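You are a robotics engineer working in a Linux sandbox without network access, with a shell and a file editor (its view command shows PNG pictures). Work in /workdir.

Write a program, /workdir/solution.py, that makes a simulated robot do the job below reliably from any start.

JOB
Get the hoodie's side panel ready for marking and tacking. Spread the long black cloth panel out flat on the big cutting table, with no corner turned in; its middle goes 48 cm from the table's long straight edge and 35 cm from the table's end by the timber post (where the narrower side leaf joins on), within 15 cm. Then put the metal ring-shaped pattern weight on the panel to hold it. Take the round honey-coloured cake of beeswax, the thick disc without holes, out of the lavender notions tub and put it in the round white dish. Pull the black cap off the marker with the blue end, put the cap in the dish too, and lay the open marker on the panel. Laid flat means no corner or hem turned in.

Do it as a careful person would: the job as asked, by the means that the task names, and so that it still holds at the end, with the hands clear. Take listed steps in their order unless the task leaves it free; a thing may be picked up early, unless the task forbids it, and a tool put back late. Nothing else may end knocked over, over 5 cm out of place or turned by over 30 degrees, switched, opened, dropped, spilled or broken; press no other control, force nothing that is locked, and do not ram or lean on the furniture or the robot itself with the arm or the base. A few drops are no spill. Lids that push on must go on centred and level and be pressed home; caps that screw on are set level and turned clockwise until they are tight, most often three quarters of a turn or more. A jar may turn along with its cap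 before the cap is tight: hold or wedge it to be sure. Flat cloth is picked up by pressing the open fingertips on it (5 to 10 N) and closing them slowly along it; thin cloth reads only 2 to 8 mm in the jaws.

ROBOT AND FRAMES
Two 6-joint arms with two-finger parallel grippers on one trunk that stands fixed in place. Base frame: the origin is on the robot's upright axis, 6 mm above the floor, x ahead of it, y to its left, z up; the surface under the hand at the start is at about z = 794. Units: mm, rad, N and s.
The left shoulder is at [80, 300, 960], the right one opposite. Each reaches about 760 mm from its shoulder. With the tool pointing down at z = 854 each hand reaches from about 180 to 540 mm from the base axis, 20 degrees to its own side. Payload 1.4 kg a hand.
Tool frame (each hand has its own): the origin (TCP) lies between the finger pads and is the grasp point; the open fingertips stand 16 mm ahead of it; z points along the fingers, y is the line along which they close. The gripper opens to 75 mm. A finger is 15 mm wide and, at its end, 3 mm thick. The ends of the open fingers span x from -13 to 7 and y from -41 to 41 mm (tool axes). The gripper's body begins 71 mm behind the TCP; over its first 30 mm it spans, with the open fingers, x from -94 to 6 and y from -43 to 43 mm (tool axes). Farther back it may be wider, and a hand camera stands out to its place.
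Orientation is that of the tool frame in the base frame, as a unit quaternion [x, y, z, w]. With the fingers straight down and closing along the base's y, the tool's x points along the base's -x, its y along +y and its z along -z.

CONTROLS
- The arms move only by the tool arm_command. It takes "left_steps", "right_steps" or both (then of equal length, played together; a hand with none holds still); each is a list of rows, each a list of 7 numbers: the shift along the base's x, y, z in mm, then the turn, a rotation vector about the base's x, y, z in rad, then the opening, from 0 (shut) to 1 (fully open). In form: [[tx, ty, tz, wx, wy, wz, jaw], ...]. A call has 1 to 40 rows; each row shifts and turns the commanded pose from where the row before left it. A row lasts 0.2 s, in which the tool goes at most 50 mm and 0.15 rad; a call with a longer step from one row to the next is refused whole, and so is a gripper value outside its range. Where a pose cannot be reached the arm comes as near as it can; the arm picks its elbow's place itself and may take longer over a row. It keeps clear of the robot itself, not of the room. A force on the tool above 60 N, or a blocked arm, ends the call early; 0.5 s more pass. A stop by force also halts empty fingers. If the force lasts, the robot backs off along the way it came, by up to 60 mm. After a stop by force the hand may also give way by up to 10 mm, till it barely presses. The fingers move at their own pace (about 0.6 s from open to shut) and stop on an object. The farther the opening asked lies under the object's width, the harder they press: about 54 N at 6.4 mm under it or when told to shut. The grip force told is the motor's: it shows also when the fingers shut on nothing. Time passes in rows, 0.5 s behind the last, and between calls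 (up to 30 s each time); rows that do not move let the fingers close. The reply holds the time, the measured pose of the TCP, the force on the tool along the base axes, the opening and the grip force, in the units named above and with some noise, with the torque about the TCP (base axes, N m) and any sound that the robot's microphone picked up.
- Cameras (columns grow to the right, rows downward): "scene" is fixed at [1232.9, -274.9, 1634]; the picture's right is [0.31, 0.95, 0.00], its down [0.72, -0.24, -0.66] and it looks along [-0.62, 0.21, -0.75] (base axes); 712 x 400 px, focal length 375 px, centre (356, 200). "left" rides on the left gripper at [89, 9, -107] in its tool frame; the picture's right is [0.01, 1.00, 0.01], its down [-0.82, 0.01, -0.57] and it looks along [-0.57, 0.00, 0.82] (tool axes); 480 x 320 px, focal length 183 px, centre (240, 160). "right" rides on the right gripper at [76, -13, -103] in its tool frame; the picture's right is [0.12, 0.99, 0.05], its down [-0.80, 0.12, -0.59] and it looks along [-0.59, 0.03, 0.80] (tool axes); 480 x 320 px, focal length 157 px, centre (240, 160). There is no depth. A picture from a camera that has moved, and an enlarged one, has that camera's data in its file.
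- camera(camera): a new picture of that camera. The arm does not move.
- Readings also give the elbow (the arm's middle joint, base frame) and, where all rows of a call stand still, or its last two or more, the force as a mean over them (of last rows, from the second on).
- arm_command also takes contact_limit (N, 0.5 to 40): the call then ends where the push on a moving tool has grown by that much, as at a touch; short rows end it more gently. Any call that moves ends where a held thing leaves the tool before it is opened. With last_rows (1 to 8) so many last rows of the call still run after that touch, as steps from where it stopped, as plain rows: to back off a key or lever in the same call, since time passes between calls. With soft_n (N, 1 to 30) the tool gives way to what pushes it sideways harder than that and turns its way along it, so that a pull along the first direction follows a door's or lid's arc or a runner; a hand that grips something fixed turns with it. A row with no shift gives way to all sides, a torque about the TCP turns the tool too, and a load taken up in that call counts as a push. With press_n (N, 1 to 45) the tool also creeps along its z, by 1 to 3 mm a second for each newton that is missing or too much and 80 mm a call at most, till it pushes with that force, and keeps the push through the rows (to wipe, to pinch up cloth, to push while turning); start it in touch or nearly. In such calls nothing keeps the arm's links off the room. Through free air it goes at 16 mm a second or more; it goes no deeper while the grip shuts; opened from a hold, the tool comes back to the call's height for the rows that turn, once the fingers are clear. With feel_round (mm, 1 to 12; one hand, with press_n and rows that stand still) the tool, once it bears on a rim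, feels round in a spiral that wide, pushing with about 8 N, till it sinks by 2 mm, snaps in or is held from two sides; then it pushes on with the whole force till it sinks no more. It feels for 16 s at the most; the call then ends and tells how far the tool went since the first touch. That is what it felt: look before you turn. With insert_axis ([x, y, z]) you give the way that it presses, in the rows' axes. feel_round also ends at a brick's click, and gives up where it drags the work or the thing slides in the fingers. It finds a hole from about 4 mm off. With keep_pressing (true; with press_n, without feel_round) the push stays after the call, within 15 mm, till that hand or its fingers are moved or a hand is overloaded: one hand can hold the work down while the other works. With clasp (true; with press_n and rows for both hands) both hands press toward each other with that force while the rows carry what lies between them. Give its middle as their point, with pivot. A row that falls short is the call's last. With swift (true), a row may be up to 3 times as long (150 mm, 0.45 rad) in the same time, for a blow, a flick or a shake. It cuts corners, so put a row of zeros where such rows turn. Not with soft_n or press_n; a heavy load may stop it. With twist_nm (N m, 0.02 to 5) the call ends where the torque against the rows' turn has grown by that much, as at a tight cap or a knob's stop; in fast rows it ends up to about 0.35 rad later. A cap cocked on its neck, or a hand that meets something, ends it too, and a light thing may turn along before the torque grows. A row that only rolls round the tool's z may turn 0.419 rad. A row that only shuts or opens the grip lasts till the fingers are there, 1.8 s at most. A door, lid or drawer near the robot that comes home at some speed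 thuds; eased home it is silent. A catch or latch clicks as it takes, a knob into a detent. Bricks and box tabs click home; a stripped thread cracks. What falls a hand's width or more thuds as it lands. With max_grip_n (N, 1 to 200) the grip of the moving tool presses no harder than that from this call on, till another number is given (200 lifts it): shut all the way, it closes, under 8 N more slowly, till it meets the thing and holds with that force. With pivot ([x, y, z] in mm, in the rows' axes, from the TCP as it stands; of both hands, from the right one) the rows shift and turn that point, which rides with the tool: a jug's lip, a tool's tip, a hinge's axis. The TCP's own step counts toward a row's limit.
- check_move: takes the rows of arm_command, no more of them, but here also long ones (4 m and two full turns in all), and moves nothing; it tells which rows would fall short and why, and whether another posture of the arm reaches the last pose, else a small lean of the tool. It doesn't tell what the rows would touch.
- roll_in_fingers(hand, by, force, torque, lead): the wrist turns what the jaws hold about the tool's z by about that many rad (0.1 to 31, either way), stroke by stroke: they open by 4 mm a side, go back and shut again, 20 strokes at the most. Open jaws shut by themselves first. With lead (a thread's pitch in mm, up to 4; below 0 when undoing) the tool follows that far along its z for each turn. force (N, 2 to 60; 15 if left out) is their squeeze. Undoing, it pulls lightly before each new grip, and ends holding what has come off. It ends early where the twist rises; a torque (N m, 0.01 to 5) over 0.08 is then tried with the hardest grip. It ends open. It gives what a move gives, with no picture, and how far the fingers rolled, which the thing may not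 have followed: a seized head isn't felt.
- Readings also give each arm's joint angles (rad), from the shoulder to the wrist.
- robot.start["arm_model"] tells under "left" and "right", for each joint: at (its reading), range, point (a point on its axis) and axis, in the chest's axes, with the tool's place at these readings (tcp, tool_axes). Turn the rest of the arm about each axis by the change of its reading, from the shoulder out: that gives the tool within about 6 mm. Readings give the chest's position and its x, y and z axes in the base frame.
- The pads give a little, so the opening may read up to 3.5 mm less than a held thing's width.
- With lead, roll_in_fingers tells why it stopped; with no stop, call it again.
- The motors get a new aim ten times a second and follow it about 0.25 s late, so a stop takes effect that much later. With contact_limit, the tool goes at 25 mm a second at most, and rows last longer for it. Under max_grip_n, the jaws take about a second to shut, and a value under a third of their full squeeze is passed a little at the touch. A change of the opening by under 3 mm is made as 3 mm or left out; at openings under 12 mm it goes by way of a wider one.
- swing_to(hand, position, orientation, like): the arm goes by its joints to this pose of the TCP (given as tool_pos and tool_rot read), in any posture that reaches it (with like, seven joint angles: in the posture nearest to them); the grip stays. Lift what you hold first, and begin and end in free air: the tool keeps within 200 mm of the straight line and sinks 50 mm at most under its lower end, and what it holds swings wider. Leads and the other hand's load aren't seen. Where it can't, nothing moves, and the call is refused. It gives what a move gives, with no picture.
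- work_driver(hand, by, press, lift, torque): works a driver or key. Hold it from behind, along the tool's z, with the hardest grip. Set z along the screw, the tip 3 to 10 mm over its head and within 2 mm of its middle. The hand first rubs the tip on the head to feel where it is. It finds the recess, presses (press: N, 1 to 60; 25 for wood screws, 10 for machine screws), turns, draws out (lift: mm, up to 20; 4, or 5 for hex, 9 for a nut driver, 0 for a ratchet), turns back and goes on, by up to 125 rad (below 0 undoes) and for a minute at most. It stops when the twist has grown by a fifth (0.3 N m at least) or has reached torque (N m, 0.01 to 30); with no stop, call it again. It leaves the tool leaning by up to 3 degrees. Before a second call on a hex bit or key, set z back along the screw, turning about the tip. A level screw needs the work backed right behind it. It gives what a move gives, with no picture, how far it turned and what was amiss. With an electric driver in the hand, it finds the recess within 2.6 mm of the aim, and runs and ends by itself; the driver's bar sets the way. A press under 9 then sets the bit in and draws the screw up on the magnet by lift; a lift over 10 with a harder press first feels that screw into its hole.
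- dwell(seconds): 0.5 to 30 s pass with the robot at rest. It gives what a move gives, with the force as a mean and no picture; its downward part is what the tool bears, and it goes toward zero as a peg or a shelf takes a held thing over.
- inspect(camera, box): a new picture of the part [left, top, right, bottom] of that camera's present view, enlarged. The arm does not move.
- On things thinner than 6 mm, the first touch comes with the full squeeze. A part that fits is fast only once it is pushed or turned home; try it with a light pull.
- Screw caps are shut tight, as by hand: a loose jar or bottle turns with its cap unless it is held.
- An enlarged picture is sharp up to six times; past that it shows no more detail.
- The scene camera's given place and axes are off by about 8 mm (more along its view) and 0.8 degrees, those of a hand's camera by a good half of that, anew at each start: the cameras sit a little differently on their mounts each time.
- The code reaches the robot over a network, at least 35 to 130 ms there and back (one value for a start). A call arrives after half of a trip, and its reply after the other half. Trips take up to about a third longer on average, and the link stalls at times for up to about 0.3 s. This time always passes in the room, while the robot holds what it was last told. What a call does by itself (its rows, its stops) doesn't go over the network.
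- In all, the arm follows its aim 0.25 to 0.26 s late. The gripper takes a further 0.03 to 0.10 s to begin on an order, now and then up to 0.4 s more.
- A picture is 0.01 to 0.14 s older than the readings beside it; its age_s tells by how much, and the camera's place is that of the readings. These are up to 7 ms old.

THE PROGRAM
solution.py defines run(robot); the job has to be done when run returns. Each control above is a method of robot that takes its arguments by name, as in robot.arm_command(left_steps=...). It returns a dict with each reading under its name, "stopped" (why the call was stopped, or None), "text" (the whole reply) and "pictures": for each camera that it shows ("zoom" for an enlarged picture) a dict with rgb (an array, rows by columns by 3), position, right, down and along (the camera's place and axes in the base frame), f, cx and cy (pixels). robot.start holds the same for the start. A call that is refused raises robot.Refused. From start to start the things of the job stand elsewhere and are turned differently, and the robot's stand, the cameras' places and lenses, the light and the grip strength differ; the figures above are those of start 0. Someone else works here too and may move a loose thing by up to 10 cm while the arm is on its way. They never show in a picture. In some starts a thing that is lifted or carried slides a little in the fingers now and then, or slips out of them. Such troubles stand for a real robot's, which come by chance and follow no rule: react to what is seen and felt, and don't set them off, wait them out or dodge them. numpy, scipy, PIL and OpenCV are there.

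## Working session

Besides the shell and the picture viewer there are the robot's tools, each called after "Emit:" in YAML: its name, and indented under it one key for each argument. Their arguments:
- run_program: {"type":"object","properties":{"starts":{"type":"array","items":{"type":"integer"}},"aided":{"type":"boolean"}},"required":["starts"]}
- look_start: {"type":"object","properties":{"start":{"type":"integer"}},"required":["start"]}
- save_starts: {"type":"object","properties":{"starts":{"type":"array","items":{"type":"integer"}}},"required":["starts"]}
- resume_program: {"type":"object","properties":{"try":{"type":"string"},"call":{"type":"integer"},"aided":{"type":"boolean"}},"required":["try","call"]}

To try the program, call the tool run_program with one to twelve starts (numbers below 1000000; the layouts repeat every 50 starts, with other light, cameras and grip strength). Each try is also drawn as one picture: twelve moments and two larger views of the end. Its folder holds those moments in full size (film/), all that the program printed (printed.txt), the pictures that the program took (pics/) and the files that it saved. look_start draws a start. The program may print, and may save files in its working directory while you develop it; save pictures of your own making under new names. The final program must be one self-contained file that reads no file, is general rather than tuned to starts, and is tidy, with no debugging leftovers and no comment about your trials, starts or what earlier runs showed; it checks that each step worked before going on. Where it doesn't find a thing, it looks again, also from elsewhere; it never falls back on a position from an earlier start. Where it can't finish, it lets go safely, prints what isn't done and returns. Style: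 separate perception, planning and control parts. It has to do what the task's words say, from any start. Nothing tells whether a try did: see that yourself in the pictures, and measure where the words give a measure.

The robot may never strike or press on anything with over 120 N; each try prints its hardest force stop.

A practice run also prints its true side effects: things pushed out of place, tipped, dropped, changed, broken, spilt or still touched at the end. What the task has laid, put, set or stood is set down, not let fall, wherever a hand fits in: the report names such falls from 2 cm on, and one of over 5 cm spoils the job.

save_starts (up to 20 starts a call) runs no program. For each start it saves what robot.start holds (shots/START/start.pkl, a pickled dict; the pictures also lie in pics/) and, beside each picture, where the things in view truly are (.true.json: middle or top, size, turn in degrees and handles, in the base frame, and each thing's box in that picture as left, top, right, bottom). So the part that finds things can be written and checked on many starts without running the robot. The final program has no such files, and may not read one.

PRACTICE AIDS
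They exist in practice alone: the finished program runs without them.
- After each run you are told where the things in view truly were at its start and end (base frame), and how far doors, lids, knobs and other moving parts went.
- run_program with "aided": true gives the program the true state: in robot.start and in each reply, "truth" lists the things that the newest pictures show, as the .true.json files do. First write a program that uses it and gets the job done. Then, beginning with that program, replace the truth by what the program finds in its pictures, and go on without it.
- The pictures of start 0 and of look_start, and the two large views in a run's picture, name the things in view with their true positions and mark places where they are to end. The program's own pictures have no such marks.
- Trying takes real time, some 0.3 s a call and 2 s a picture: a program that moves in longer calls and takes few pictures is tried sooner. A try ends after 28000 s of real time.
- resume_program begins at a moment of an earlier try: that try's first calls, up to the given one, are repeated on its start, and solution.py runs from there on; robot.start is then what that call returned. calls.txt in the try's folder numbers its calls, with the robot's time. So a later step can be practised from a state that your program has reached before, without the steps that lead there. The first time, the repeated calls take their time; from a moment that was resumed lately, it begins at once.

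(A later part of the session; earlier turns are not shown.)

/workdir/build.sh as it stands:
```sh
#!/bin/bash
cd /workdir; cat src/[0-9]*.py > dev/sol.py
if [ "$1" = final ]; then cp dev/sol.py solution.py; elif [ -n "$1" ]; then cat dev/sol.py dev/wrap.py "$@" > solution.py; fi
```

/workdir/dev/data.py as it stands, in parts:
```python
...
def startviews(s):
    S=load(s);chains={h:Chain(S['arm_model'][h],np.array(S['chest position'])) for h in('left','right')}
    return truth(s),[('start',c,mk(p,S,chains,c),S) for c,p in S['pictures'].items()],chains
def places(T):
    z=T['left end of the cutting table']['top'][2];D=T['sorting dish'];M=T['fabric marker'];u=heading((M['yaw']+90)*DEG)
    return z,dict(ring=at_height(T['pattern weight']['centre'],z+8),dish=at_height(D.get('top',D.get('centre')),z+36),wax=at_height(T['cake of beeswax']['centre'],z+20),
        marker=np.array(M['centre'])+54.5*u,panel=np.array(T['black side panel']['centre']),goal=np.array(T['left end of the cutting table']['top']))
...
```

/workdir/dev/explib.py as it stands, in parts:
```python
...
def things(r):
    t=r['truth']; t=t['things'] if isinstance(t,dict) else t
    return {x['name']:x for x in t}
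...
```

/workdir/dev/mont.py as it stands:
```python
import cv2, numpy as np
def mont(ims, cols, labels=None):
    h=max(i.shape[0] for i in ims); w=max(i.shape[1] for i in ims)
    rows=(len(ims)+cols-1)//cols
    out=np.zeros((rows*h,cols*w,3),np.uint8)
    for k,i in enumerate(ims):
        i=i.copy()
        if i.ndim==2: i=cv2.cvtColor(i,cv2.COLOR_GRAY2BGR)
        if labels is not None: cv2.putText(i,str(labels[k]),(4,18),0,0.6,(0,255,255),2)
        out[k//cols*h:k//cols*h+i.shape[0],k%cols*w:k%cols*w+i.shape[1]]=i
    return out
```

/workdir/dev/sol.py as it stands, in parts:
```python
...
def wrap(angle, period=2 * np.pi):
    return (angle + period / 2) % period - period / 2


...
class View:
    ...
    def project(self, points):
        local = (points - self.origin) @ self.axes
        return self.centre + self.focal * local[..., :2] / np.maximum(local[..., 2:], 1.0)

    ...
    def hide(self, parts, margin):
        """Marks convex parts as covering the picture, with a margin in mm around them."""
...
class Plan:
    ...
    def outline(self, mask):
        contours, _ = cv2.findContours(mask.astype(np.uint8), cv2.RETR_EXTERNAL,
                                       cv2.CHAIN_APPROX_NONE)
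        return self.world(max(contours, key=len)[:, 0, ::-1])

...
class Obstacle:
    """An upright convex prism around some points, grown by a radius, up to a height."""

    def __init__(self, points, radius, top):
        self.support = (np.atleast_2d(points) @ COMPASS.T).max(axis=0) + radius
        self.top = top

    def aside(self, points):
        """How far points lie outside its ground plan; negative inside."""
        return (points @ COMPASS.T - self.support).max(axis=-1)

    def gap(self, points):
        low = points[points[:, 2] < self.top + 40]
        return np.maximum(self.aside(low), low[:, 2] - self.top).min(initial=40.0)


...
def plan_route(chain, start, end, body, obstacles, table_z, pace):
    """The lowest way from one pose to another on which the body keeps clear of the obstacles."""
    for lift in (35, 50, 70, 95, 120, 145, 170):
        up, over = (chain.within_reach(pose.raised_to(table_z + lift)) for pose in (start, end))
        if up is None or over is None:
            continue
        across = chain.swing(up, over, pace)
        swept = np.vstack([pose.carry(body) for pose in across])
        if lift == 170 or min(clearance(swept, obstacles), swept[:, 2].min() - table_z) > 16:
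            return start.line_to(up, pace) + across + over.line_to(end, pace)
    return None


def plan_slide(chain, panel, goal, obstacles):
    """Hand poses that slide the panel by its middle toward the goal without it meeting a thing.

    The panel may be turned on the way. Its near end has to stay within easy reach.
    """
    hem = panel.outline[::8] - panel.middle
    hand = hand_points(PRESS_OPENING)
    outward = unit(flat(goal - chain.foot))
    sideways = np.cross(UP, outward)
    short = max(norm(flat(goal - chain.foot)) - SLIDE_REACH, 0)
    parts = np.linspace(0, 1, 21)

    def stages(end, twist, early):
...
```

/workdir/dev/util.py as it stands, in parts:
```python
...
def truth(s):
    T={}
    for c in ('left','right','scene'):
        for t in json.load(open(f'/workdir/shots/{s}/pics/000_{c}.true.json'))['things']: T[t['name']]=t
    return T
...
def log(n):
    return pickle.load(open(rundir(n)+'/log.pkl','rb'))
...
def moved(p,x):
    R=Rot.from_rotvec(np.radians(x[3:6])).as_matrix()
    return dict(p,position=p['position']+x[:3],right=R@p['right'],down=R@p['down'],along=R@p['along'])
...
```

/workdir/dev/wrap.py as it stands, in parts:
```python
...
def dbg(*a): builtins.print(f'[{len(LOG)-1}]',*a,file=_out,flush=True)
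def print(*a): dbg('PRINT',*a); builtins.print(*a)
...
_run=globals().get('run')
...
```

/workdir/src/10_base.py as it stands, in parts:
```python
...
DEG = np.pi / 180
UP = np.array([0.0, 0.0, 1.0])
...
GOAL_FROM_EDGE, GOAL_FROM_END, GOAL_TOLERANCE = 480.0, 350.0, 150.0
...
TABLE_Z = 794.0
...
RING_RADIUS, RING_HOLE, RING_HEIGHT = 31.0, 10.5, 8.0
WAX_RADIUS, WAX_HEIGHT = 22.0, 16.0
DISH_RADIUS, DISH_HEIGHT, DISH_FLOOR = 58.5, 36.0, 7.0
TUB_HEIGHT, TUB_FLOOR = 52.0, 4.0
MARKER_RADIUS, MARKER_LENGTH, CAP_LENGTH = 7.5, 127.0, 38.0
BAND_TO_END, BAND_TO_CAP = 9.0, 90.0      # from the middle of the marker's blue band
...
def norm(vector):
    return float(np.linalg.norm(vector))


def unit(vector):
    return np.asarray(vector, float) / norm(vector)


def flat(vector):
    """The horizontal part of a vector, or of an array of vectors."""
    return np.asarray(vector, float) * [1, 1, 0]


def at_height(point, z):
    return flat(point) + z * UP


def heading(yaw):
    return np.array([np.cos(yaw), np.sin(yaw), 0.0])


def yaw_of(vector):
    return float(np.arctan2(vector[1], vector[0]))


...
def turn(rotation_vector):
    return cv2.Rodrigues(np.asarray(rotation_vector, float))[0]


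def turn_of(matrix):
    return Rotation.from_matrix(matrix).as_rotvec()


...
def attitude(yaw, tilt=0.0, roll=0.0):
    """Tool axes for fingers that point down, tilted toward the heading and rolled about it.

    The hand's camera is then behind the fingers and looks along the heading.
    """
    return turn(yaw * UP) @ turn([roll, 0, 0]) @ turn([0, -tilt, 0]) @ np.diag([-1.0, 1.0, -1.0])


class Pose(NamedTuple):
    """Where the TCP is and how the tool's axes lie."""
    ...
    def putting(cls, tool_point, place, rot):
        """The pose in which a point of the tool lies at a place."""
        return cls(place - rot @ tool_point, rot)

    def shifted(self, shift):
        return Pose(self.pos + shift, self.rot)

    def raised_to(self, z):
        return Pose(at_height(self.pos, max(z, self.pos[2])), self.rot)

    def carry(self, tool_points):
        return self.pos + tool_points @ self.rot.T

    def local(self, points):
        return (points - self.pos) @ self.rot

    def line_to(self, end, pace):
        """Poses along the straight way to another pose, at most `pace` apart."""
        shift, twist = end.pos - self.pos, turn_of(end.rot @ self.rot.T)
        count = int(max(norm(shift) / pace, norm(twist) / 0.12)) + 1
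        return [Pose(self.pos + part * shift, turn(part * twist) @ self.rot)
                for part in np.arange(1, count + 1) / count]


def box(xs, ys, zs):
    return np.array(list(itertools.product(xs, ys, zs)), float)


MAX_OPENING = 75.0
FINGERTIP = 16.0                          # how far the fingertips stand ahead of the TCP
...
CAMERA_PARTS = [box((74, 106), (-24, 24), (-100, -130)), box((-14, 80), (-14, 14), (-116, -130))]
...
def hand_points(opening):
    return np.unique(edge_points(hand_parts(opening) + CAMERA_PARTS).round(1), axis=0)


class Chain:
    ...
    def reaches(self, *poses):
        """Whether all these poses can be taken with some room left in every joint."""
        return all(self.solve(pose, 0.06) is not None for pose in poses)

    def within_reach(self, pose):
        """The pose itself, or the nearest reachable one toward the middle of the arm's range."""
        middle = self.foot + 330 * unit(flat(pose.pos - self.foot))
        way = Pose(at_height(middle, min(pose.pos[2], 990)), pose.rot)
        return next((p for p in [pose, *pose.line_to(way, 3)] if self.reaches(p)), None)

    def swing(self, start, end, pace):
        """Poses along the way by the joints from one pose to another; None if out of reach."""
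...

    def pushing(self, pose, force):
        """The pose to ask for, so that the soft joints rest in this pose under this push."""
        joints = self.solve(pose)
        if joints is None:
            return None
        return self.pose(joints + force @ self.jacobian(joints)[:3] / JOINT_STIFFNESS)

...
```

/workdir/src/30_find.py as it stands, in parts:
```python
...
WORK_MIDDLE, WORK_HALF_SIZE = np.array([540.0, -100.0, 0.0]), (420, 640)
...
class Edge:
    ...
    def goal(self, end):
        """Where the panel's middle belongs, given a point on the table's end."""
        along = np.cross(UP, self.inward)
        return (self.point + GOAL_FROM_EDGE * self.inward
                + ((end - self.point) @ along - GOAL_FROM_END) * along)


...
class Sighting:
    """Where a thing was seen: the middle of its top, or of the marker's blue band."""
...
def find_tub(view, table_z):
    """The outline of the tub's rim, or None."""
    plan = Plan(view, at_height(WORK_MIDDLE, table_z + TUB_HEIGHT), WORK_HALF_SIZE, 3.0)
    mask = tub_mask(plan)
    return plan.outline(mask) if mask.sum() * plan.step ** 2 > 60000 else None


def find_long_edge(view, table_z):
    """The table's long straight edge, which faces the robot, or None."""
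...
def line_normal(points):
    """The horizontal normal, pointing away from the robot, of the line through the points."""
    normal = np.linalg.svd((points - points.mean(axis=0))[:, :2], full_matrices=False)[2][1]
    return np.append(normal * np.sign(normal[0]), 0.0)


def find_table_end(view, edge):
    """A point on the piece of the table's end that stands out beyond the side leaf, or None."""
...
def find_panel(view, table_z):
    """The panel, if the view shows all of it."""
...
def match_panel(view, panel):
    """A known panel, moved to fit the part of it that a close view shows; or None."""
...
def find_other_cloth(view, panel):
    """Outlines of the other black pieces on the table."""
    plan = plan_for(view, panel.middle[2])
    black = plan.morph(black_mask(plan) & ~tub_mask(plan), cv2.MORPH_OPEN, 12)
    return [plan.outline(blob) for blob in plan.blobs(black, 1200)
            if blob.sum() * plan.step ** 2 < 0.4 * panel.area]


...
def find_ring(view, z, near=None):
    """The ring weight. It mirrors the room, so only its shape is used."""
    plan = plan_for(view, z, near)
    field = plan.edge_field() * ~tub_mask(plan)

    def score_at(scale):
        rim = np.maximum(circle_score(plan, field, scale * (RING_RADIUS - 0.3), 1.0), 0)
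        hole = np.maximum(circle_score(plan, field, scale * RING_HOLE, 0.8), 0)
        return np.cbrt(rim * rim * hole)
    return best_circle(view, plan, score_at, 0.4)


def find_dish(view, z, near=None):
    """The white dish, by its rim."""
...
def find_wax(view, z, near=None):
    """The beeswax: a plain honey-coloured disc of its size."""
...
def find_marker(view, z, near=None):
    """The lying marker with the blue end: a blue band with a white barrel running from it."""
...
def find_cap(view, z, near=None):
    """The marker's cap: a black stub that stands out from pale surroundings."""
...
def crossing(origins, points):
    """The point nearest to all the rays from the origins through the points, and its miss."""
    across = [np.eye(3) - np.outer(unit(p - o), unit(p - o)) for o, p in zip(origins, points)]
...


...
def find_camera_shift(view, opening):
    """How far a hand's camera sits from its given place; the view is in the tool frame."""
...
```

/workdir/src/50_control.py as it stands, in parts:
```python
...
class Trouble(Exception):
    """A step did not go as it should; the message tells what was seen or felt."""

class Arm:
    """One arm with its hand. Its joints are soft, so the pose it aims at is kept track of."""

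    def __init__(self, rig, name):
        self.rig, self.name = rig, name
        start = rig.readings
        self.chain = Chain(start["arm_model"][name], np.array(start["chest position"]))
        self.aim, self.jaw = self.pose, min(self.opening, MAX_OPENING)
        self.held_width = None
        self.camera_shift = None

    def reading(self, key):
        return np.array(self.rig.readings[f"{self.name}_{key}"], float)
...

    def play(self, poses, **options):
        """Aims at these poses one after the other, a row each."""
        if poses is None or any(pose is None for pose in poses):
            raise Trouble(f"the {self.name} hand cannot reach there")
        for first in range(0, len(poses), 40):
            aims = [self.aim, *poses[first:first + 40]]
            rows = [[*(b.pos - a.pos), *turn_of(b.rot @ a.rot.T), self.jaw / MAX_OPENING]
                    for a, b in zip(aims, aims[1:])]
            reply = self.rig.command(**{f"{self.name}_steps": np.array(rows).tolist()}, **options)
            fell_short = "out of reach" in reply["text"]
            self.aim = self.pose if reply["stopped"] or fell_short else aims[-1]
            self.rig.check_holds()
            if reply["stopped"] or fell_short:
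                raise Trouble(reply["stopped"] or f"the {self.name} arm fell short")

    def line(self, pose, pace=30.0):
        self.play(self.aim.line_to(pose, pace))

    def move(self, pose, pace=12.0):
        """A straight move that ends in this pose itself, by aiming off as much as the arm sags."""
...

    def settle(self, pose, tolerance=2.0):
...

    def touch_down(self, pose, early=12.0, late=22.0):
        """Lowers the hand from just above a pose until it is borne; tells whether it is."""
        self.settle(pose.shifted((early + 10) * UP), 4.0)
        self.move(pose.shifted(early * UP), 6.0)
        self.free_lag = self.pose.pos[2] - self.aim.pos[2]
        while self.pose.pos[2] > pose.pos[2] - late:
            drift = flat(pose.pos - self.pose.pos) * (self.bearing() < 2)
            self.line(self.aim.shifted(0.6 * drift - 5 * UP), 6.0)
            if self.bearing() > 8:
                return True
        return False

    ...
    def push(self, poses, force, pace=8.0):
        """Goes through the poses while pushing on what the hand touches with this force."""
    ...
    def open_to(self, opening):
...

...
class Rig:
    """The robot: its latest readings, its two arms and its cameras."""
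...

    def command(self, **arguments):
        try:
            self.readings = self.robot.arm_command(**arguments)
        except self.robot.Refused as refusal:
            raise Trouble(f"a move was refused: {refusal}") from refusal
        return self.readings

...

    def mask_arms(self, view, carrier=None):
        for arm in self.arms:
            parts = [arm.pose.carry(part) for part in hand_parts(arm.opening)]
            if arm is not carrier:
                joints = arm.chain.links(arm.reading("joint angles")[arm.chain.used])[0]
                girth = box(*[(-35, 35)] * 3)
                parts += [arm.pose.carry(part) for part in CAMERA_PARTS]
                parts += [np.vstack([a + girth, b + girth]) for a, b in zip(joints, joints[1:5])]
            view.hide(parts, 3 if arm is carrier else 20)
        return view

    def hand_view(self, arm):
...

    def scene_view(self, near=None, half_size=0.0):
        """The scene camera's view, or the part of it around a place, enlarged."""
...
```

```bash
cd /workdir && cat > src/40_plan.py <<'E'


# ======================================================================================
# Planning
# ======================================================================================

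COMPASS = np.array([heading(yaw) for yaw in np.arange(0, 360, 7.5) * DEG])
TIP_CORNER = np.array([6.0, 0.0, FINGERTIP])      # where tilted fingers touch a flat top
PAD = np.array([1.0, 0.0, 12.0])                  # the part of the pads that takes low things
SLIDE_OPENING, SLIDE_TILT, SLIDE_REACH = 66.0, 36 * DEG, 622.0
MARKER_OPENING, MARKER_TILT, BAND_TO_GRIP = 46.0, 10 * DEG, 20.0
CAP_OPENING = 46.0
CAP_IN_HAND = np.array([-3.0, 0.0, 5.0])


class Obstacle:
    """An upright convex prism around some points, grown by a radius, up to a height."""

    def __init__(self, points, radius, top):
        self.support = (np.atleast_2d(points) @ COMPASS.T).max(axis=0) + radius
        self.top = top

    def aside(self, points):
        """How far points lie outside its ground plan; negative inside."""
        return (points @ COMPASS.T - self.support).max(axis=-1)

    def gap(self, points):
        low = points[points[:, 2] < self.top + 40]
        return np.maximum(self.aside(low), low[:, 2] - self.top).min(initial=40.0)


SHOULDER_BAR = Obstacle(box((-40, 125), (-390, 390), (0,)), 0, 905)


def clearance(points, obstacles):
    return min((obstacle.gap(points) for obstacle in obstacles), default=40.0)


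def ranked(options):
    """The options of (score, option) pairs, the best first."""
    return [option for _, option in sorted(options, key=lambda pair: -pair[0])]


def best_of(options):
    return next(iter(ranked(options)), None)


def degrees(*angles):
    return np.array(angles, float) * DEG


def standing(place, rot):
    """The pose in which the fingertips stand on a flat top, with their pads over a place on it."""
    return Pose(at_height(place - rot @ PAD, place[2] - (rot @ TIP_CORNER)[2]), rot)


def plan_route(chain, start, end, body, obstacles, table_z, pace):
    """The lowest way from one pose to another on which the body keeps clear of the obstacles."""
    options = []
    for lift in (40, 55, 75, 100, 125, 150, 175):
        up, over = (chain.within_reach(pose.raised_to(table_z + lift)) for pose in (start, end))
        if up is None or over is None:
            continue
        across = chain.swing(up, over, pace)
        swept = np.vstack([pose.carry(body) for pose in across])
        gap = min(clearance(swept, obstacles), swept[:, 2].min() - table_z)
        options.append((gap, start.line_to(up, pace) + across + over.line_to(end, pace)))
        if gap > 18:
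            break
    return best_of(options)


def plan_slide(chain, panel, goal, obstacles):
    """Hand poses that slide the panel by its middle toward the goal without it meeting a thing.

    The panel may be turned on the way, and its near end should stay within easy reach.
    """
    hem, hand = panel.outline[::8] - panel.middle, hand_points(SLIDE_OPENING)
    outward = unit(flat(goal - chain.foot))
    short = max(norm(flat(goal - chain.foot)) - SLIDE_REACH, 0)
    options = []
    for back, aside, twist in itertools.product(short + np.arange(0, 61, 20), range(-50, 51, 25),
                                                np.arange(-30, 76, 15) * DEG):
        end = at_height(goal - back * outward + aside * np.cross(UP, outward), panel.middle[2])
        miss, rot = np.hypot(back, aside), attitude(yaw_of(end - chain.foot), SLIDE_TILT)
        if miss > GOAL_TOLERANCE - 10 or not chain.reaches(standing(end, rot)):
            continue
        near_end = norm(flat(end - panel.length / 2 * heading(panel.yaw + twist) - chain.foot))
        hand_gap = clearance(standing(end, rot).carry(hand), obstacles)
        for turned_by in (0.1, 0.3, 0.6):
            stages = [(panel.middle + part * (end - panel.middle), twist * min(1, part / turned_by))
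                      for part in np.linspace(0, 1, 21)]
            swept = np.vstack([middle + hem @ turn(angle * UP).T for middle, angle in stages[1:]])
            cloth_gap = min(obstacle.aside(swept).min() for obstacle in obstacles)
            score = (min(cloth_gap, hand_gap + 10, 32) + 3 * min(cloth_gap - 10, 0)
                     - (miss / 50) ** 3 - 0.15 * max(near_end - 450, 0) - 2 * abs(twist) + turned_by)
            options.append((score, [standing(middle, turn((angle - twist) * UP) @ rot)
                                    for middle, angle in stages]))
    return next((way for way in ranked(options) if chain.reaches(*way)), None)


def plan_pose(chain, poses, opening, obstacles):
    """Of (cost, pose) pairs, a cheap pose that is within reach and leaves the hand room."""
    hand = hand_points(opening)
    return best_of((min(clearance(pose.carry(hand), obstacles), 25) - cost, pose)
                   for cost, pose in poses if chain.reaches(pose, pose.shifted(20 * UP)))


def plan_ring_grasp(chain, foot, obstacles):
    """A grasp across the ring, tilted as far as it takes to reach out to the panel with it."""
    outward = yaw_of(foot - chain.foot)
    poses = ((4 * abs(yaw) + 30 * (SLIDE_TILT - tilt), standing(foot, attitude(outward + yaw, tilt)))
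             for yaw in np.arange(-90, 91, 10) * DEG for tilt in degrees(34, 28, 20, 10))
    return plan_pose(chain, poses, MAX_OPENING, obstacles)


def plan_wax_grasp(chain, foot, yaw):
    poses = ((20 * abs(off) + 20 * abs(tilt - WAX_TILT), standing(foot, attitude(yaw + off, tilt)))
             for off in degrees(0, 5, -5, 10) for tilt in WAX_TILT + degrees(0, 4))
    return plan_pose(chain, poses, WAX_OPENING, [])


WAX_TILT, WAX_OPENING = 30 * DEG, 54.0


def tilt_of(rot):
    return float(np.arccos(-rot[2, 2]))


def plan_ring_spot(chain, panel, tilt, obstacles):
    """The pose that sets the ring down on the panel, as near to its middle as the arm reaches."""
    spots = [(abs(along), panel.middle + along * heading(panel.yaw)) for along in range(-120, 1, 10)]
    poses = ((0.3 * off + 40 * more + 4 * abs(yaw),
              standing(spot, attitude(yaw_of(spot - chain.foot) + yaw, tilt + more)))
             for off, spot in spots for more in degrees(0, 3, 6) for yaw in degrees(0, 20, 40))
    return plan_pose(chain, poses, MAX_OPENING, obstacles)


def plan_wax_spot(chain, spot, tilt, obstacles):
    outward = yaw_of(spot - chain.foot)
    poses = ((4 * abs(yaw) + 60 * more, standing(spot, attitude(outward + yaw, tilt + more)))
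             for yaw in np.arange(-60, 61, 10) * DEG for more in degrees(0, 4, 8))
    return plan_pose(chain, poses, WAX_OPENING, obstacles)


def plan_cap_spot(chain, dish, wax, cap_axis, obstacles):
    """The pose that lays the cap into the dish beside the wax; cap_axis is in the tool frame."""
    hand, options = hand_points(30), []
    outward, floor_z = yaw_of(dish - chain.foot), dish[2] - DISH_HEIGHT
    for side, yaw, tilt, roll in itertools.product(COMPASS[::3], np.arange(-30, 76, 15) * DEG,
                                                   np.arange(20, 46, 5) * DEG, degrees(0, -15, -30)):
        spot, rot = dish + 31 * side - 17 * UP, attitude(outward + yaw, tilt, roll)
        axis = rot @ cap_axis
        score = (min(norm(flat(spot - wax)), 38) - 8 * abs(axis @ side) - 25 * abs(axis[2])
                 - 8 * abs(roll))
        options.append((score, Pose.putting(CAP_IN_HAND, spot, rot)))
    return next((pose for pose in ranked(options) if chain.reaches(pose, pose.shifted(35 * UP))
                 and clearance(pose.carry(hand), obstacles) > 15
                 and pose.carry(CAMERA_PARTS[0])[:, 2].min() > floor_z + 18), None)


def plan_marker_spot(chain, panel, obstacles):
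    """The pose that lays the open marker wholly on the panel, clear of what lies there."""
    cloth, hand, options = Obstacle(panel.outline, 0, 0), hand_points(30), []
    stretch = BAND_TO_END + BAND_TO_GRIP - np.linspace(0, MARKER_LENGTH, 9)
    grip = marker_in_hand()[0]
    for along, across, yaw in itertools.product(range(-130, 100, 10), range(-40, 41, 10),
                                                panel.yaw + np.arange(-70, 71, 10) * DEG):
        spot = panel.middle + turn(panel.yaw * UP) @ [along, across, MARKER_RADIUS]
        points = spot + np.outer(stretch, heading(yaw))
        margin = -cloth.aside(points).max()
        gap = min(obstacle.aside(points).min() for obstacle in obstacles) - MARKER_RADIUS
        if margin > -10 and gap > 5:
            options += [(min(margin, 30) + min(gap, 22) - 25 * abs(roll) - 70 * more,
                         (spot, yaw, MARKER_TILT + more, roll))
                        for roll in np.arange(-30, 31, 10) * DEG for more in degrees(0, 4, 8)]
    poses = (Pose.putting(grip, spot, attitude(*angles)) for spot, *angles in ranked(options))
    return next((pose for pose in poses if chain.reaches(pose, pose.shifted(20 * UP))
                 and clearance(pose.carry(hand), obstacles) > 6), None)


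def marker_in_hand():
    """The gripped point of the marker's axis and the way to its tip, in the tool frame."""
    grasp = standing(np.zeros(3), attitude(0, MARKER_TILT))
    return grasp.local(MARKER_RADIUS * UP), -grasp.rot[0]


class Meeting(NamedTuple):
    """Where one hand holds the marker, and the other its cap."""
    barrel: Pose
    cap: Pose


def plan_meeting(holder, puller, obstacles, table_z):
    """A low place over the free table where the two hands can meet at the marker.

    They are rolled apart about the marker's axis, so that their cameras pass each other.
    """
    hand, options = hand_points(CAP_OPENING), []
    to_cap = BAND_TO_CAP + CAP_LENGTH / 2 - BAND_TO_GRIP
    for x, y, height, yaw, roll, tilt in itertools.product(
            range(300, 480, 25), range(-325, -74, 25), (55, 75, 100, 130),
            np.arange(-60, -9, 10) * DEG, degrees(-10, -20, -30), degrees(28, 35)):
        cap = np.array([x, y, table_z + height])
        free = min(obstacle.aside(cap + np.outer([0, 110], heading(yaw))).min()
                   for obstacle in obstacles)
        options.append((min(free, 70) - 0.5 * height - 0.1 * abs(x - 380) - 15 * abs(roll),
                        (cap, yaw, roll, tilt)))
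    for cap, yaw, roll, tilt in ranked(options):
        pull = Pose.putting(CAP_IN_HAND, cap, attitude(yaw, tilt, roll))
        hold = Pose.putting(marker_in_hand()[0], cap + to_cap * heading(yaw),
                            attitude(yaw, MARKER_TILT, roll + 78 * DEG))
        apart = 50 * heading(yaw)
        pulls, holds = [pull, pull.shifted(-apart), *cap_lookouts(pull)], [hold, hold.shifted(apart)]
        if puller.reaches(*pulls) and holder.reaches(*holds):
            swept = np.vstack([pose.carry(hand) for pose in pulls + holds])
            if min(clearance(swept, obstacles), swept[:, 2].min() - table_z) > 25:
                return Meeting(hold, pull)
    return None


def cap_lookouts(grasp):
    """Two poses side by side, drawn back from the grasp of the cap, to see it from."""
    return [grasp.shifted(grasp.rot @ [-15, side, -48]) for side in (-20, 20)]
E
cat > src/60_job.py <<'E'


# ======================================================================================
# The job
# ======================================================================================

class Kind(NamedTuple):
    name: str
    find: Callable
    top: float                            # height over the table at which it is sighted
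    radius: float                         # half its width between the fingers
    grip_force: float = 0.0


RING = Kind("ring weight", lambda *a: find_ring(*a), RING_HEIGHT, RING_RADIUS, 50)
WAX = Kind("beeswax", lambda *a: find_wax(*a), TUB_FLOOR + WAX_HEIGHT, WAX_RADIUS, 25)
DISH = Kind("dish", lambda *a: find_dish(*a), DISH_HEIGHT, DISH_RADIUS)
MARKER = Kind("marker", lambda *a: find_marker(*a), 1.6 * MARKER_RADIUS, MARKER_RADIUS, 55)
CAP = Kind("cap", lambda *a: find_cap(*a), CAP_RADIUS, CAP_RADIUS, 45)

PARKING = {"left": Pose(np.array([250.0, 480, 1000]), attitude(30 * DEG, 10 * DEG)),
           "right": Pose(np.array([170.0, -600, 1000]), attitude(-40 * DEG, 10 * DEG))}
# Places from which the hands overlook the work area: hand, x, y, heading and tilt in degrees.
LOOKOUTS = (("right", 310, -300, 0, 3), ("right", 330, -110, 10, 5), ("right", 310, -480, 0, 3),
            ("right", 500, -330, 0, 15), ("right", 490, -170, 10, 15), ("left", 330, 90, -5, 5),
            ("left", 330, 250, 0, 3), ("right", 260, -200, -40, 0))


class Bench:
    """What is known of the work area, and the ways to look at it."""

    def __init__(self, rig):
        self.rig = rig
        self.table_z = TABLE_Z
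        self.panel = self.tub = None
        self.other_cloth = []
        self.things = {}

    def obstacles(self, *without):
        """The robot's body and all that is known to stand on the table, but for these kinds."""
        z = self.table_z
        found = [SHOULDER_BAR, *(Obstacle(outline, 0, z + 10) for outline in self.other_cloth)]
        if self.tub is not None:
            found.append(Obstacle(self.tub, 0, z + (TUB_HEIGHT if WAX in without else 100)))
        for kind, thing in self.things.items():
            if kind not in without:
                ends = {MARKER: (0, BAND_TO_CAP + CAP_LENGTH), CAP: (-15, 15)}.get(kind)
                points = thing.pos + np.outer(ends, thing.axis) if ends else thing.pos
                found.append(Obstacle(points, kind.radius, z + kind.top + 4))
        return found

    def travel(self, arm, pose, *without):
        """Takes a hand to a pose, or as near as it reaches, over whatever is in the way."""
        pose = need(arm.chain.within_reach(pose), f"the {arm.name} hand cannot reach there")
        pace = 25.0 if arm.held_width else 45.0
        if norm(pose.pos - arm.pose.pos) < 60 and norm(turn_of(pose.rot @ arm.pose.rot.T)) < 0.3:
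            arm.line(pose, pace)
        else:
            arm.play(plan_route(arm.chain, arm.aim, pose, arm.body(), self.obstacles(*without),
                                self.table_z, pace))

    def park(self, *arms):
        for arm in arms or self.rig.arms:
            if norm(arm.aim.pos - PARKING[arm.name].pos) > 40:
                self.travel(arm, PARKING[arm.name])

    def note(self, kind, view, near=None):
        """Looks for a thing in a view, and remembers where it is if it is there."""
        if kind is not WAX and self.tub is not None:
            view = replace(view, hidden=view.hidden.copy())
            view.hide([0.88 * self.tub + 0.12 * self.tub.mean(axis=0)], 0)
        thing = kind.find(view, self.table_z + kind.top, near)
        if thing:
            self.things[kind] = thing
        return thing

    def survey(self, *kinds):
        """Looks over the table with the scene camera; tells whether it saw all these kinds."""
        view = self.rig.scene_view()
        tub = find_tub(view, self.table_z)
        self.tub = self.tub if tub is None else tub
        middle = np.array([420.0, -180.0, self.table_z])
        if self.tub is not None:
            middle[1] = self.tub[:, 1].min() - 190
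        views = [self.rig.scene_view(middle, 250), view] if kinds else []
        return all([any(self.note(kind, view) for view in views) for kind in kinds])

    def lookouts(self, near):
        """Views from the free hands, from one place after another, the nearest first."""
        for name, x, y, yaw, tilt in sorted(LOOKOUTS, key=lambda l: norm(near[:2] - [100, 0] - l[1:3])):
            arm = getattr(self.rig, name)
            if not arm.held_width:
                self.park(self.rig.other(arm))
                self.travel(arm, Pose(np.array([x, y, self.table_z + 165]), attitude(*degrees(yaw, tilt))))
                yield self.rig.hand_view(arm)

    def search(self, kind, near=None):
        """Finds a thing anywhere in the work area."""
        lost = self.things.pop(kind, None)
        near = lost.pos if lost else WORK_MIDDLE if near is None else near
        for view in self.lookouts(near):
            if self.note(kind, view, near) or self.note(kind, view):
                return self.things[kind]
        self.park()
        need(self.survey(kind), f"the {kind.name} is nowhere to be seen")
        return self.things[kind]

    def see_panel(self):
        """Finds the whole panel with the scene camera, or else with a hand's camera."""
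        self.park()
        view = self.rig.scene_view()
        for view in itertools.chain([view], self.lookouts(np.array([400.0, -400.0]))):
            panel = find_panel(view, self.table_z)
            if panel:
                self.panel, self.other_cloth = panel, find_other_cloth(view, panel)
                return panel
        raise Trouble("the panel is nowhere to be seen")

    def find_goal(self):
        """Measures out where the panel belongs, from the table's long edge and its end."""
        view = self.rig.scene_view()
        edges = (find_long_edge(v, self.table_z) for v in itertools.chain([view], self.lookouts(WORK_MIDDLE)))
        edge = need(next(filter(None, edges), None), "the table's long edge is not to be seen")
        end = find_table_end(view, edge)
        for y in (150, 50, 250):
            if end is None:
                self.travel(self.rig.left, Pose(np.array([580, y, self.table_z + 200]), attitude(0, 38 * DEG)))
                end = find_table_end(self.rig.hand_view(self.rig.left), edge)
        self.park(self.rig.left)
        need(end is not None, "the table's end is not to be seen")
        return edge.goal(end)

    def calibrate(self, arm):
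        """Finds how a hand's camera sits, from its fingertips against the bare table."""
        toward = np.array([680.0, -120.0, 0.0]) - flat(arm.chain.foot)
        arm.jaw = MAX_OPENING
        for yaw in yaw_of(toward) + degrees(0, -12, 12, -24, -40, -55):
            if arm.camera_shift is None:
                self.park(self.rig.other(arm))
                place = at_height(arm.chain.foot + 410 * heading(yaw), self.table_z + 160)
                self.travel(arm, Pose(place, attitude(yaw, 8 * DEG)))
                view, pose = self.rig.hand_view(arm), arm.pose
                arm.camera_shift = find_camera_shift(view.moved(pose.pos, pose.rot.T, -pose.pos), arm.opening)

    def align_scene_camera(self):
        """Shifts the scene camera so that it sees the panel where the right hand does."""
        arm, panel = self.rig.right, self.panel
        for back in (130, 170, 90):
            self.travel(arm, Pose(panel.middle - back * heading(panel.yaw) + 100 * UP, attitude(panel.yaw)))
            by_hand = match_panel(self.rig.hand_view(arm), panel)
            by_scene = match_panel(self.rig.scene_view(), panel)
            if by_hand and by_scene:
                self.rig.scene_shift += flat(by_hand.middle - by_scene.middle)
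                return
        raise Trouble("the right hand does not see the panel")

    def felt_table(self, arm):
        """Takes the table's height from fingertips that stand on it."""
        rise = arm.pose.carry(TIP_CORNER)[2] - self.table_z
        self.table_z += rise
        self.rig.scene_shift[2] += rise


class Job:
    """The steps of the job. Each one looks at the state of things and can be tried again."""

    def __init__(self, robot):
        self.rig = Rig(robot)
        self.left, self.right = self.rig.arms
        self.bench = Bench(self.rig)
        self.goal = self.flat_panel = None

    def get_ready(self):
        bench = self.bench
        for arm in self.rig.arms:
            arm.jaw = MAX_OPENING
            arm.line(arm.chain.within_reach(arm.aim.raised_to(960)))
        bench.park()
        bench.survey()
        bench.see_panel()
        for arm in self.rig.arms:
            bench.calibrate(arm)
        bench.align_scene_camera()
        self.flat_panel = bench.see_panel()
        self.goal = bench.find_goal()

    # ---- The panel

    def spread_panel(self):
        bench, arm = self.bench, self.right
        panel = bench.see_panel()
        bench.survey(RING, DISH, MARKER)
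        for kind in (RING, DISH, MARKER):
            if kind not in bench.things:
                bench.search(kind)
        way = need(plan_slide(arm.chain, panel, self.goal, bench.obstacles()),
                   "the panel's place is out of reach")
        self.drag(panel, way)
        panel = bench.see_panel()
        miss = norm(flat(panel.middle - self.goal))
        need(miss < GOAL_TOLERANCE - 15, f"the panel's middle is {miss:.0f} mm from its place")

    def drag(self, panel, way):
        """Presses the open fingertips on the panel and takes it along."""
        bench, arm = self.bench, self.right
        arm.jaw = SLIDE_OPENING
        bench.park(self.left)
        bench.travel(arm, way[0].shifted(50 * UP))
        now = match_panel(self.rig.scene_view(), panel)
        need(now and norm(now.middle - panel.middle) < 20, "the panel is no longer where it was")
        need(arm.touch_down(way[0], 22, 35), "the fingers felt no table under the panel")
        bench.felt_table(arm)
        way = [pose.shifted((arm.pose.pos[2] - way[0].pos[2]) * UP) for pose in way]
        arm.push(way[:1], -7 * UP)
        arm.push(way[1:], -7 * UP + 1.5 * unit(flat(way[-1].pos - way[0].pos)))
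        arm.lift_off(45)

    # ---- Taking and setting down

    def close_in(self, arm, kind, plan):
        """Brings a hand over a thing until two looks agree on its place; returns the grasp."""
        bench = self.bench
        bench.park(self.rig.other(arm))
        thing, grasp, height = bench.things.get(kind) or bench.search(kind), None, 80
        for _ in range(8):
            grasp = grasp or need(plan(thing), f"the {kind.name} is out of reach")
            bench.travel(arm, grasp.shifted(height * UP + self.stand_off(kind, grasp)))
            seen = bench.note(kind, self.rig.hand_view(arm), thing.pos)
            if not seen:
                thing, grasp, height = bench.search(kind), None, 80
                bench.park(self.rig.other(arm))
                continue
            change, thing = seen.pos - thing.pos, seen
            if norm(flat(change)) > 30:
                grasp, height = None, 80
                continue
            grasp = grasp.shifted(change) if thing.axis is None else plan(thing)
            if height < 80 and norm(change) < 10 and grasp:
                return grasp
            height = 50
        raise Trouble(f"the {kind.name} was not seen twice in the same place")

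    @staticmethod
    def stand_off(kind, grasp):
        ahead = -unit(flat(grasp.rot[:, 0]))
        return {WAX: -20, MARKER: 0}.get(kind, 0) * ahead

    def take(self, arm, kind, opening, plan):
        """Grips a thing where it lies; returns the grasp."""
        arm.jaw = opening
        grasp = self.close_in(arm, kind, plan)
        touched = arm.touch_down(grasp, kind.top + 4, 15)
        if touched and kind is not WAX and abs(arm.pose.pos[2] - grasp.pos[2]) < 12:
            self.bench.felt_table(arm)
        arm.ease()
        if not arm.grip(2 * kind.radius, kind.grip_force):
            missed = arm.opening
            arm.open_to(opening)
            raise Trouble(f"the fingers shut to {missed:.0f} mm, which is not the {kind.name}")
        return grasp

    def set_down(self, arm, kind, pose):
        need(arm.touch_down(pose, 10, 25), f"nothing was felt under the {kind.name}")
        arm.ease()
        arm.open_to(arm.opening + 10)
        arm.lift_off(45)

    # ---- The ring

    def weight_panel(self):
        bench, arm = self.bench, self.right
        bench.survey(RING)
        grasp = self.take(arm, RING, MAX_OPENING, lambda ring: plan_ring_grasp(
            arm.chain, ring.pos - RING_HEIGHT * UP, bench.obstacles(RING)))
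        arm.load = grasp.local(bench.things[RING].pos + RING_RADIUS * COMPASS - RING_HEIGHT * UP)
        arm.lift_off(25)
        spot = self.over_panel(arm, RING, lambda panel: plan_ring_spot(
            arm.chain, panel, tilt_of(grasp.rot), bench.obstacles(RING)))
        self.set_down(arm, RING, spot)
        bench.note(RING, self.rig.hand_view(arm), spot.carry(PAD))

    def over_panel(self, arm, kind, plan):
        """Carries a thing over its spot on the panel, following the panel if that is moved."""
        bench = self.bench
        for _ in range(3):
            panel = bench.panel.moved(at_height(bench.panel.middle, bench.table_z + 2), bench.panel.yaw)
            spot = need(plan(panel), f"there is no spot for the {kind.name} on the panel")
            bench.travel(arm, spot.shifted(35 * UP), kind)
            now = match_panel(self.rig.scene_view(), panel)
            if not now or norm(now.middle - panel.middle) < 12:
                break
            bench.panel = now
        return spot

    # ---- The wax

    def move_wax(self):
        bench = self.bench
        wax = bench.search(WAX, bench.tub.mean(axis=0) - [0, 80, 0])
        yaw = wax_heading(bench.tub)
        def plan(arm, wax):
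            return plan_wax_grasp(arm.chain, wax.pos - WAX_HEIGHT * UP, yaw)
        arm = self.right if norm(flat(wax.pos - self.right.chain.foot)) < 570 else self.left
        grasp = self.take(arm, WAX, WAX_OPENING, lambda wax: plan(arm, wax))
        arm.load = grasp.local(bench.things[WAX].pos + WAX_RADIUS * COMPASS - WAX_HEIGHT * UP)
        back = unit(flat(grasp.rot[:, 0]))
        arm.lift_off(14)
        arm.move(grasp.shifted(12 * back + 35 * UP))
        arm.move(grasp.shifted(20 * back + 65 * UP))
        away = unit(flat(bench.things[DISH].pos - self.left.chain.foot))
        spot = self.over_dish(arm, WAX, lambda dish: plan_wax_spot(
            arm.chain, dish.pos + 7 * away - (DISH_HEIGHT - DISH_FLOOR) * UP, tilt_of(grasp.rot),
            bench.obstacles(WAX, DISH)))
        self.set_down(arm, WAX, spot)
        bench.note(WAX, self.rig.hand_view(arm), spot.carry(PAD))

    def over_dish(self, arm, kind, plan):
        """Carries a thing over its spot in the dish, as the hand's camera sees the dish."""
        bench = self.bench
        for _ in range(5):
            dish = bench.things[DISH]
            spot = need(plan(dish), f"the {arm.name} hand cannot reach into the dish")
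            bench.travel(arm, spot.shifted(65 * UP), kind)
            seen = bench.note(DISH, self.rig.hand_view(arm), dish.pos)
            if not seen:
                bench.survey(DISH)
            elif norm(flat(seen.pos - dish.pos)) < 20:
                return spot.shifted(seen.pos - dish.pos)
        raise Trouble("the dish was not seen twice in the same place")

    # ---- The marker

    def open_marker(self):
        bench, holder, puller = self.bench, self.right, self.left

        def plan(marker):
            place = at_height(marker.pos + BAND_TO_GRIP * marker.axis, bench.table_z)
            return standing(place, attitude(yaw_of(-marker.axis), MARKER_TILT))
        self.take(holder, MARKER, MARKER_OPENING, plan)
        grip, to_tip = marker_in_hand()
        holder.load = grip + np.outer(np.linspace(-30, 110, 8), to_tip) + [0, 0, MARKER_RADIUS]
        holder.lift_off(25)
        meeting = need(plan_meeting(holder.chain, puller.chain, bench.obstacles(MARKER), bench.table_z),
                       "there is no room for both hands at the marker")
        bench.travel(holder, meeting.barrel, MARKER)
        holder.settle(meeting.barrel, 3)
        self.take_cap(meeting.cap)
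        cap_axis = puller.pose.rot.T @ holder.pose.rot @ to_tip
        self.rig.pull_apart(puller, holder, holder.pose.rot @ to_tip)
        holder.move(holder.pose.shifted([0, -120, 0]), 25)
        wax_offset = bench.things[WAX].pos - bench.things[DISH].pos if WAX in bench.things else np.zeros(3)
        spot = self.over_dish(puller, CAP, lambda dish: plan_cap_spot(
            puller.chain, dish.pos, dish.pos + wax_offset, cap_axis, bench.obstacles(WAX, DISH, MARKER)))
        self.set_down(puller, CAP, spot)
        bench.park(puller)
        spot = self.over_panel(holder, MARKER, lambda panel: plan_marker_spot(
            holder.chain, panel, bench.obstacles(MARKER)))
        self.set_down(holder, MARKER, spot)

    def take_cap(self, grasp):
        """Finds the held marker's cap from two sides, and grips it."""
        arm = self.left
        arm.jaw = CAP_OPENING
        expected, origins, points = grasp.carry(CAP_IN_HAND), [], []
        lookouts = cap_lookouts(grasp)
        self.bench.travel(arm, lookouts[0].shifted(90 * unit(flat(grasp.rot[:, 0]))), MARKER)
        for lookout in lookouts:
            arm.move(lookout, 20)
            view = self.rig.hand_view(arm)
            origins.append(view.origin)
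            points.append(need(find_cap(view, expected[2], expected), "the cap is not to be seen").pos)
        cap, miss = crossing(origins, points)
        dbg('cap', cap, cap - expected, miss)
        need(miss < 4 and norm(cap - expected) < 45, "the cap is not where the marker is held")
        grasp = grasp.shifted(cap - expected)
        arm.move(grasp.shifted(grasp.rot @ [-8, 0, -25]))
        arm.settle(grasp)
        need(arm.grip(2 * CAP_RADIUS, CAP.grip_force), "the fingers missed the cap")


def wax_heading(tub):
    return (TRUTH['notions tub']['yaw'] + 90 + 25) * DEG


def run(robot):
    job = Job(robot)
    for step in (job.get_ready, job.spread_panel, job.weight_panel, job.move_wax, job.open_marker):
        step()
    job.bench.park()
E
python - <<'E'
s=open('/workdir/src/50_control.py').read()
s=s.replace('''

class Arm:''','''

def need(result, trouble):
    """Passes a result on; where there is none, raises this trouble."""
    if not result:
        raise Trouble(trouble)
    return result


class Arm:''',1)
s=s.replace('''        self.held_width = None
        self.camera_shift = None
''','''        self.held_width = None
        self.load = np.zeros((0, 3))      # points of the held thing, in the tool frame
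        self.camera_shift = None
''')
s=s.replace('''    def play(self''','''    def body(self):
        """Points of the hand and of what it holds, in the tool frame."""
        hand = hand_points(max(self.opening, self.jaw))
        return np.vstack([hand, self.load]) if self.held_width else hand

    def play(self''')
a=s.index('    def play(self');b=s.index('    def line(')
s=s[:a]+'''    def play(self, poses, **options):
        self.rig.play({self: poses}, **options)

'''+s[b:]
s=s.replace("        self.play(self.aim.line_to(pose, pace))\n","        self.play(pose and self.aim.line_to(pose, pace))\n")
a=s.index('    def touch_down');b=s.index('    def push')
s=s[:a]+'''    def touch_down(self, pose, early, late):
        """Lowers the hand onto a pose, feeling from `early` above it to `late` below it.

        The hand has touched when it stays behind its sinking aim; tells whether it has.
        """
        self.move(pose.shifted((early + 12) * UP))
        self.move(pose.shifted(early * UP), 6.0)
        free_lag, borne = self.pose.pos[2] - self.aim.pos[2], 0.0
        while self.pose.pos[2] > pose.pos[2] - late:
            before = self.pose.pos
            self.line(self.aim.shifted(0.6 * (borne < 2) * flat(pose.pos - before) - 5 * UP), 6.0)
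            lag = self.pose.pos[2] - self.aim.pos[2]
            if before[2] - self.pose.pos[2] > 3:
                free_lag = lag
            borne = lag - free_lag
            if borne > 8 and lag > 12:
                return True
        return False

    def ease(self):
        """Lets up on what the hand stands on."""
        self.line(self.aim.shifted(6 * UP))

    def lift_off(self, height):
        """Takes the load off the fingertips where they are, then rises."""
        here = self.pose
        self.play(self.aim.line_to(here, 10.0) + here.line_to(here.shifted(8 * UP), 8.0))
        self.move(self.chain.within_reach(here.shifted(height * UP)) or here)

'''+s[b:]
a=s.index('    def command(self');b=s.index('    def mask_arms')
s=s[:a]+'''    def other(self, arm):
        return self.left if arm is self.right else self.right

    def play(self, ways, **options):
        """Aims each of these arms at its poses one after the other, a row each."""
        for arm, poses in ways.items():
            need(poses and all(poses), f"the {arm.name} hand cannot reach there")
        for first in range(0, max(map(len, ways.values())), 40):
            steps = {}
            for arm, poses in ways.items():
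                aims = [arm.aim, *poses[first:first + 40]]
                steps[f"{arm.name}_steps"] = [
                    [*map(float, [*(b.pos - a.pos), *turn_of(b.rot @ a.rot.T), arm.jaw / MAX_OPENING])]
                    for a, b in zip(aims, aims[1:])]
            try:
                self.readings = self.robot.arm_command(**steps, **options)
            except self.robot.Refused as refusal:
                raise Trouble(f"a move was refused: {refusal}") from refusal
            cut_short = self.readings["stopped"] or (
                "out of reach" in self.readings["text"] and "an arm fell short of its aim")
            for arm, poses in ways.items():
                arm.aim = arm.pose if cut_short else poses[first:first + 40][-1]
            for arm in self.arms:
                if arm.held_width and arm.opening < 0.6 * arm.held_width:
                    arm.held_width = None
                    raise Trouble(f"a thing has slipped out of the {arm.name} hand")
            need(not cut_short, cut_short)

    def pull_apart(self, puller, holder, direction):
        """Pulls harder and harder with both hands, until what they hold comes apart."""
        starts = {arm: arm.pose for arm in (puller, holder)}
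        aims = {arm: arm.aim for arm in starts}
        signs = {puller: 1, holder: -1}
        for force in np.arange(2.0, 33.0, 2.0):
            self.play({arm: [arm.chain.pushing(aims[arm], (force - less) * signs[arm] * direction)
                             for less in (1.5, 1.0, 0.5, 0.0)] for arm in starts})
            parted = sum(signs[arm] * (arm.pose.pos - starts[arm].pos) for arm in starts) @ direction
            dbg('pull', force, parted, [(arm.pose.pos - starts[arm].pos, turn_of(arm.pose.rot @ starts[arm].rot.T) / DEG) for arm in starts], TRUTH['marker cap']['centre'])
            if parted > 25:
                break
        ends = {arm: aims[arm].shifted(40 * signs[arm] * direction * (parted > 25)) for arm in starts}
        ways = {arm: arm.aim.line_to(ends[arm], 10.0) for arm in starts}
        count = max(map(len, ways.values()))
        self.play({arm: way + way[-1:] * (count - len(way)) for arm, way in ways.items()})
        need(parted > 25, "the cap does not come off")

'''+s[b:]
open('/workdir/src/50_control.py','w').write(s)
s=open('/workdir/src/10_base.py').read()
s=s.replace("MARKER_RADIUS, MARKER_LENGTH, CAP_LENGTH = 7.5, 127.0, 38.0","MARKER_RADIUS, MARKER_LENGTH, CAP_RADIUS, CAP_LENGTH = 7.5, 127.0, 8.0, 38.0")
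open('/workdir/src/10_base.py','w').write(s)
E
cd dev; python - <<'E'
from util import *
for s in (0,24,19): print(truth(s).get('notions tub'))
L=log(9); print([x['name'] for x in L[0][1]['truth']])
E
```

```text
None
None
None
['black side panel', 'left end of the cutting table', 'pattern weight', 'cake of beeswax', 'sorting dish', 'fabric marker', 'spool of thread', 'thread cone', 'marker cap', 'spare button', 'spool of thread', 'spool of thread', 'thimble', 'spare button', 'thread cone', 'card of bias binding']
```

```bash
cd /workdir && ./build.sh && cd dev && python - <<'E'
from data import *
o=[];o2=[]
for s in range(40):
    T,V,_=startviews(s);z,P=places(T);v=[x for x in V if x[1]=='scene'][0][2]
    t=find_tub(v,794.)
    if t is None or 'spool of thread' not in T: o.append(f'{s}:-');continue
    y=T['spool of thread']['yaw']+90
    full=not v.hidden[tuple(np.clip(v.project(t+ (t-t.mean(0))*.05).astype(int),0,[711,399])[:,::-1].T)].any()
    a=wrap(yaw_of(line_normal(t))+np.pi/2,np.pi)/DEG
    o.append(f"{s}:{y:.0f}/{a-y:.0f}{'' if full else '*'}"+(f"[{T['notions tub']['yaw']+90-y:.0f}]" if 'notions tub' in T else ''))
print(' '.join(o))
E
```

```text
0:3/-6 1:-6/-1 2:-3/4*[0] 3:11/14* 4:-11/-13 5:-12/-5 6:-22/-8 7:- 8:-2/-6 9:7/-7 10:6/-7* 11:11/-12* 12:-10/-8 13:-3/-4 14:-13/33* 15:16/2 16:10/-4* 17:9/-22* 18:-12/-7* 19:-5/-0 20:- 21:6/60*[0] 22:-10/25*[0] 23:22/7* 24:1/4* 25:17/52*[0] 26:10/-9* 27:-8/1 28:3/-12 29:20/1 30:-5/-7* 31:19/44* 32:- 33:8/-3 34:0/-1 35:-16/-1* 36:-18/-10 37:-18/-2 38:8/16* 39:-4/0
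```

```bash
cd /workdir && sed -i "s/TRUTH\['notions tub'\]/TRUTH['spool of thread']/" src/60_job.py && echo "" > dev/none.py && ./build.sh dev/none.py && cat > dev/tr.sh <<'E'
#!/bin/bash
# usage: tr.sh run start [from] [to]
awk -v a=${3:-0} -v b=${4:-9999} '{n=substr($1,2)+0; if($1 !~ /^\[/ || (n>=a && n<=b)) print}' /workdir/runs/$(printf %03d $1)_start$2/trace.txt | sed 's/  */ /g; s/\[ /[/g; s/ \]/]/g; s/<_run.*//; s/Sighting(pos=array//; s/, axis=None, capped=False)//; s/ F \[[^]]*\] T \[[^]]*\]//' | cut -c1-${W:-135}
E
chmod +x dev/tr.sh
```

```text
(no output)
```

Emit:
run_program:
  starts: [0]
  aided: true

```text
start 0: the program crashed; ended at 187 s after 128 calls; force stops 0; side effects: marker blue is still touched; marker blue lies mostly off the cloth; picture: runs/010_start0/film.png
truly, at the start (base frame, mm): black side panel middle [541.0, -436.0, 795.0], its own corners [[367.0, -392.0, 795.0], [376.0, -504.0, 795.0], [712.0, -474.0, 795.0], [703.0, -363.0, 795.0]], 100% lying open; left end of the cutting table top [759.0, -170.0, 794.0], turned -84.0 degrees; pattern weight middle [344.0, -121.0, 798.0], turned -149.0 degrees; cake of beeswax middle [470.0, 40.0, 806.0], turned -42.0 degrees; sorting dish top [471.0, -114.0, 801.0], turned -71.0 degrees; fabric marker middle [377.0, -321.0, 801.0], turned -69.0 degrees; spool of thread middle [346.0, 206.0, 823.0], turned -87.0 degrees; spool of thread middle [405.0, 257.0, 823.0], turned -87.0 degrees; spool of thread middle [394.0, 217.0, 823.0], turned -87.0 degrees; thread cone middle [371.0, 155.0, 843.0], turned -87.0 degrees; thread cone middle [457.0, 230.0, 843.0], turned -87.0 degrees; spool of thread middle [462.0, 277.0, 823.0], turned -87.0 degrees; marker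 cap middle [326.0, -340.0, 801.0], turned -69.0 degrees; spare button middle [315.0, 129.0, 799.0], turned -87.0 degrees; thimble middle [352.0, 105.0, 808.0], turned -87.0 degrees; card of bias binding middle [437.0, 156.0, 803.0], turned -79.0 degrees
truly, at the end (base frame, mm): black side panel middle [684.0, -197.0, 795.0], its own corners [[513.0, -248.0, 795.0], [578.0, -340.0, 795.0], [850.0, -141.0, 795.0], [785.0, -49.0, 795.0]], 100% lying open; left end of the cutting table top [759.0, -170.0, 794.0], turned -84.0 degrees; pattern weight middle [674.0, -201.0, 800.0], turned -157.0 degrees; cake of beeswax middle [478.0, -119.0, 809.0], turned -46.0 degrees; sorting dish top [476.0, -111.0, 801.0], turned -71.0 degrees; fabric marker middle [403.0, -272.0, 848.0], turned -151.0 degrees; marker cap middle [376.0, -225.0, 850.0], turned -151.0 degrees; sorting dish middle [476.0, -111.0, 812.0], turned -71.0 degrees; chalk pencil middle [446.0, 11.0, 803.0], turned 96.0 degrees; big purple bead middle [427.0, 28.0, 806.0], turned -87.0 degrees; purple bead middle [437.0, 44.0, 803.0], turned -87.0 degrees; purple bead middle [442.0, 58.0, 803.0], turned -87.0 degrees; ribbed plastic tag middle [391.0, 68.0, 800.0], turned -112.0 degrees; purple bead middle [451.0, 68.0, 803.0], turned -87.0 degrees; thread cone middle [516.0, 73.0, 830.0], turned 49.0 degrees; spare button middle [322.0, 97.0, 799.0], turned -57.0 degrees
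truly, parts that move: top left chest drawer slides from 0 (shut) to 323 (open) mm: 0 at the start, 0 to 0 on the way, 0 at the end
CRASH ^^^^^^^^^^^^^^^^^^^^^^^^^^^^^^^^^^^^^^^^^^^^^^
  File "solution.py", line 937, in need
    raise Trouble(trouble)
<run_path>.Trouble: the cap is not to be seen

Traceback (most recent call last):
  File "solution.py", line 1561, in run
    finally: pickle.dump(LOG,open('log.pkl','wb')); pickle.dump(CALLS,open('calls.pkl','wb'))
                                                    ~~~~~~~~~~~^^^^^^^^^^^^^^^^^^^^^^^^^^^^^^
_pickle.PicklingError: Can't pickle <class '<run_path>.Edge'>: import of module '<run_path>' failed
```

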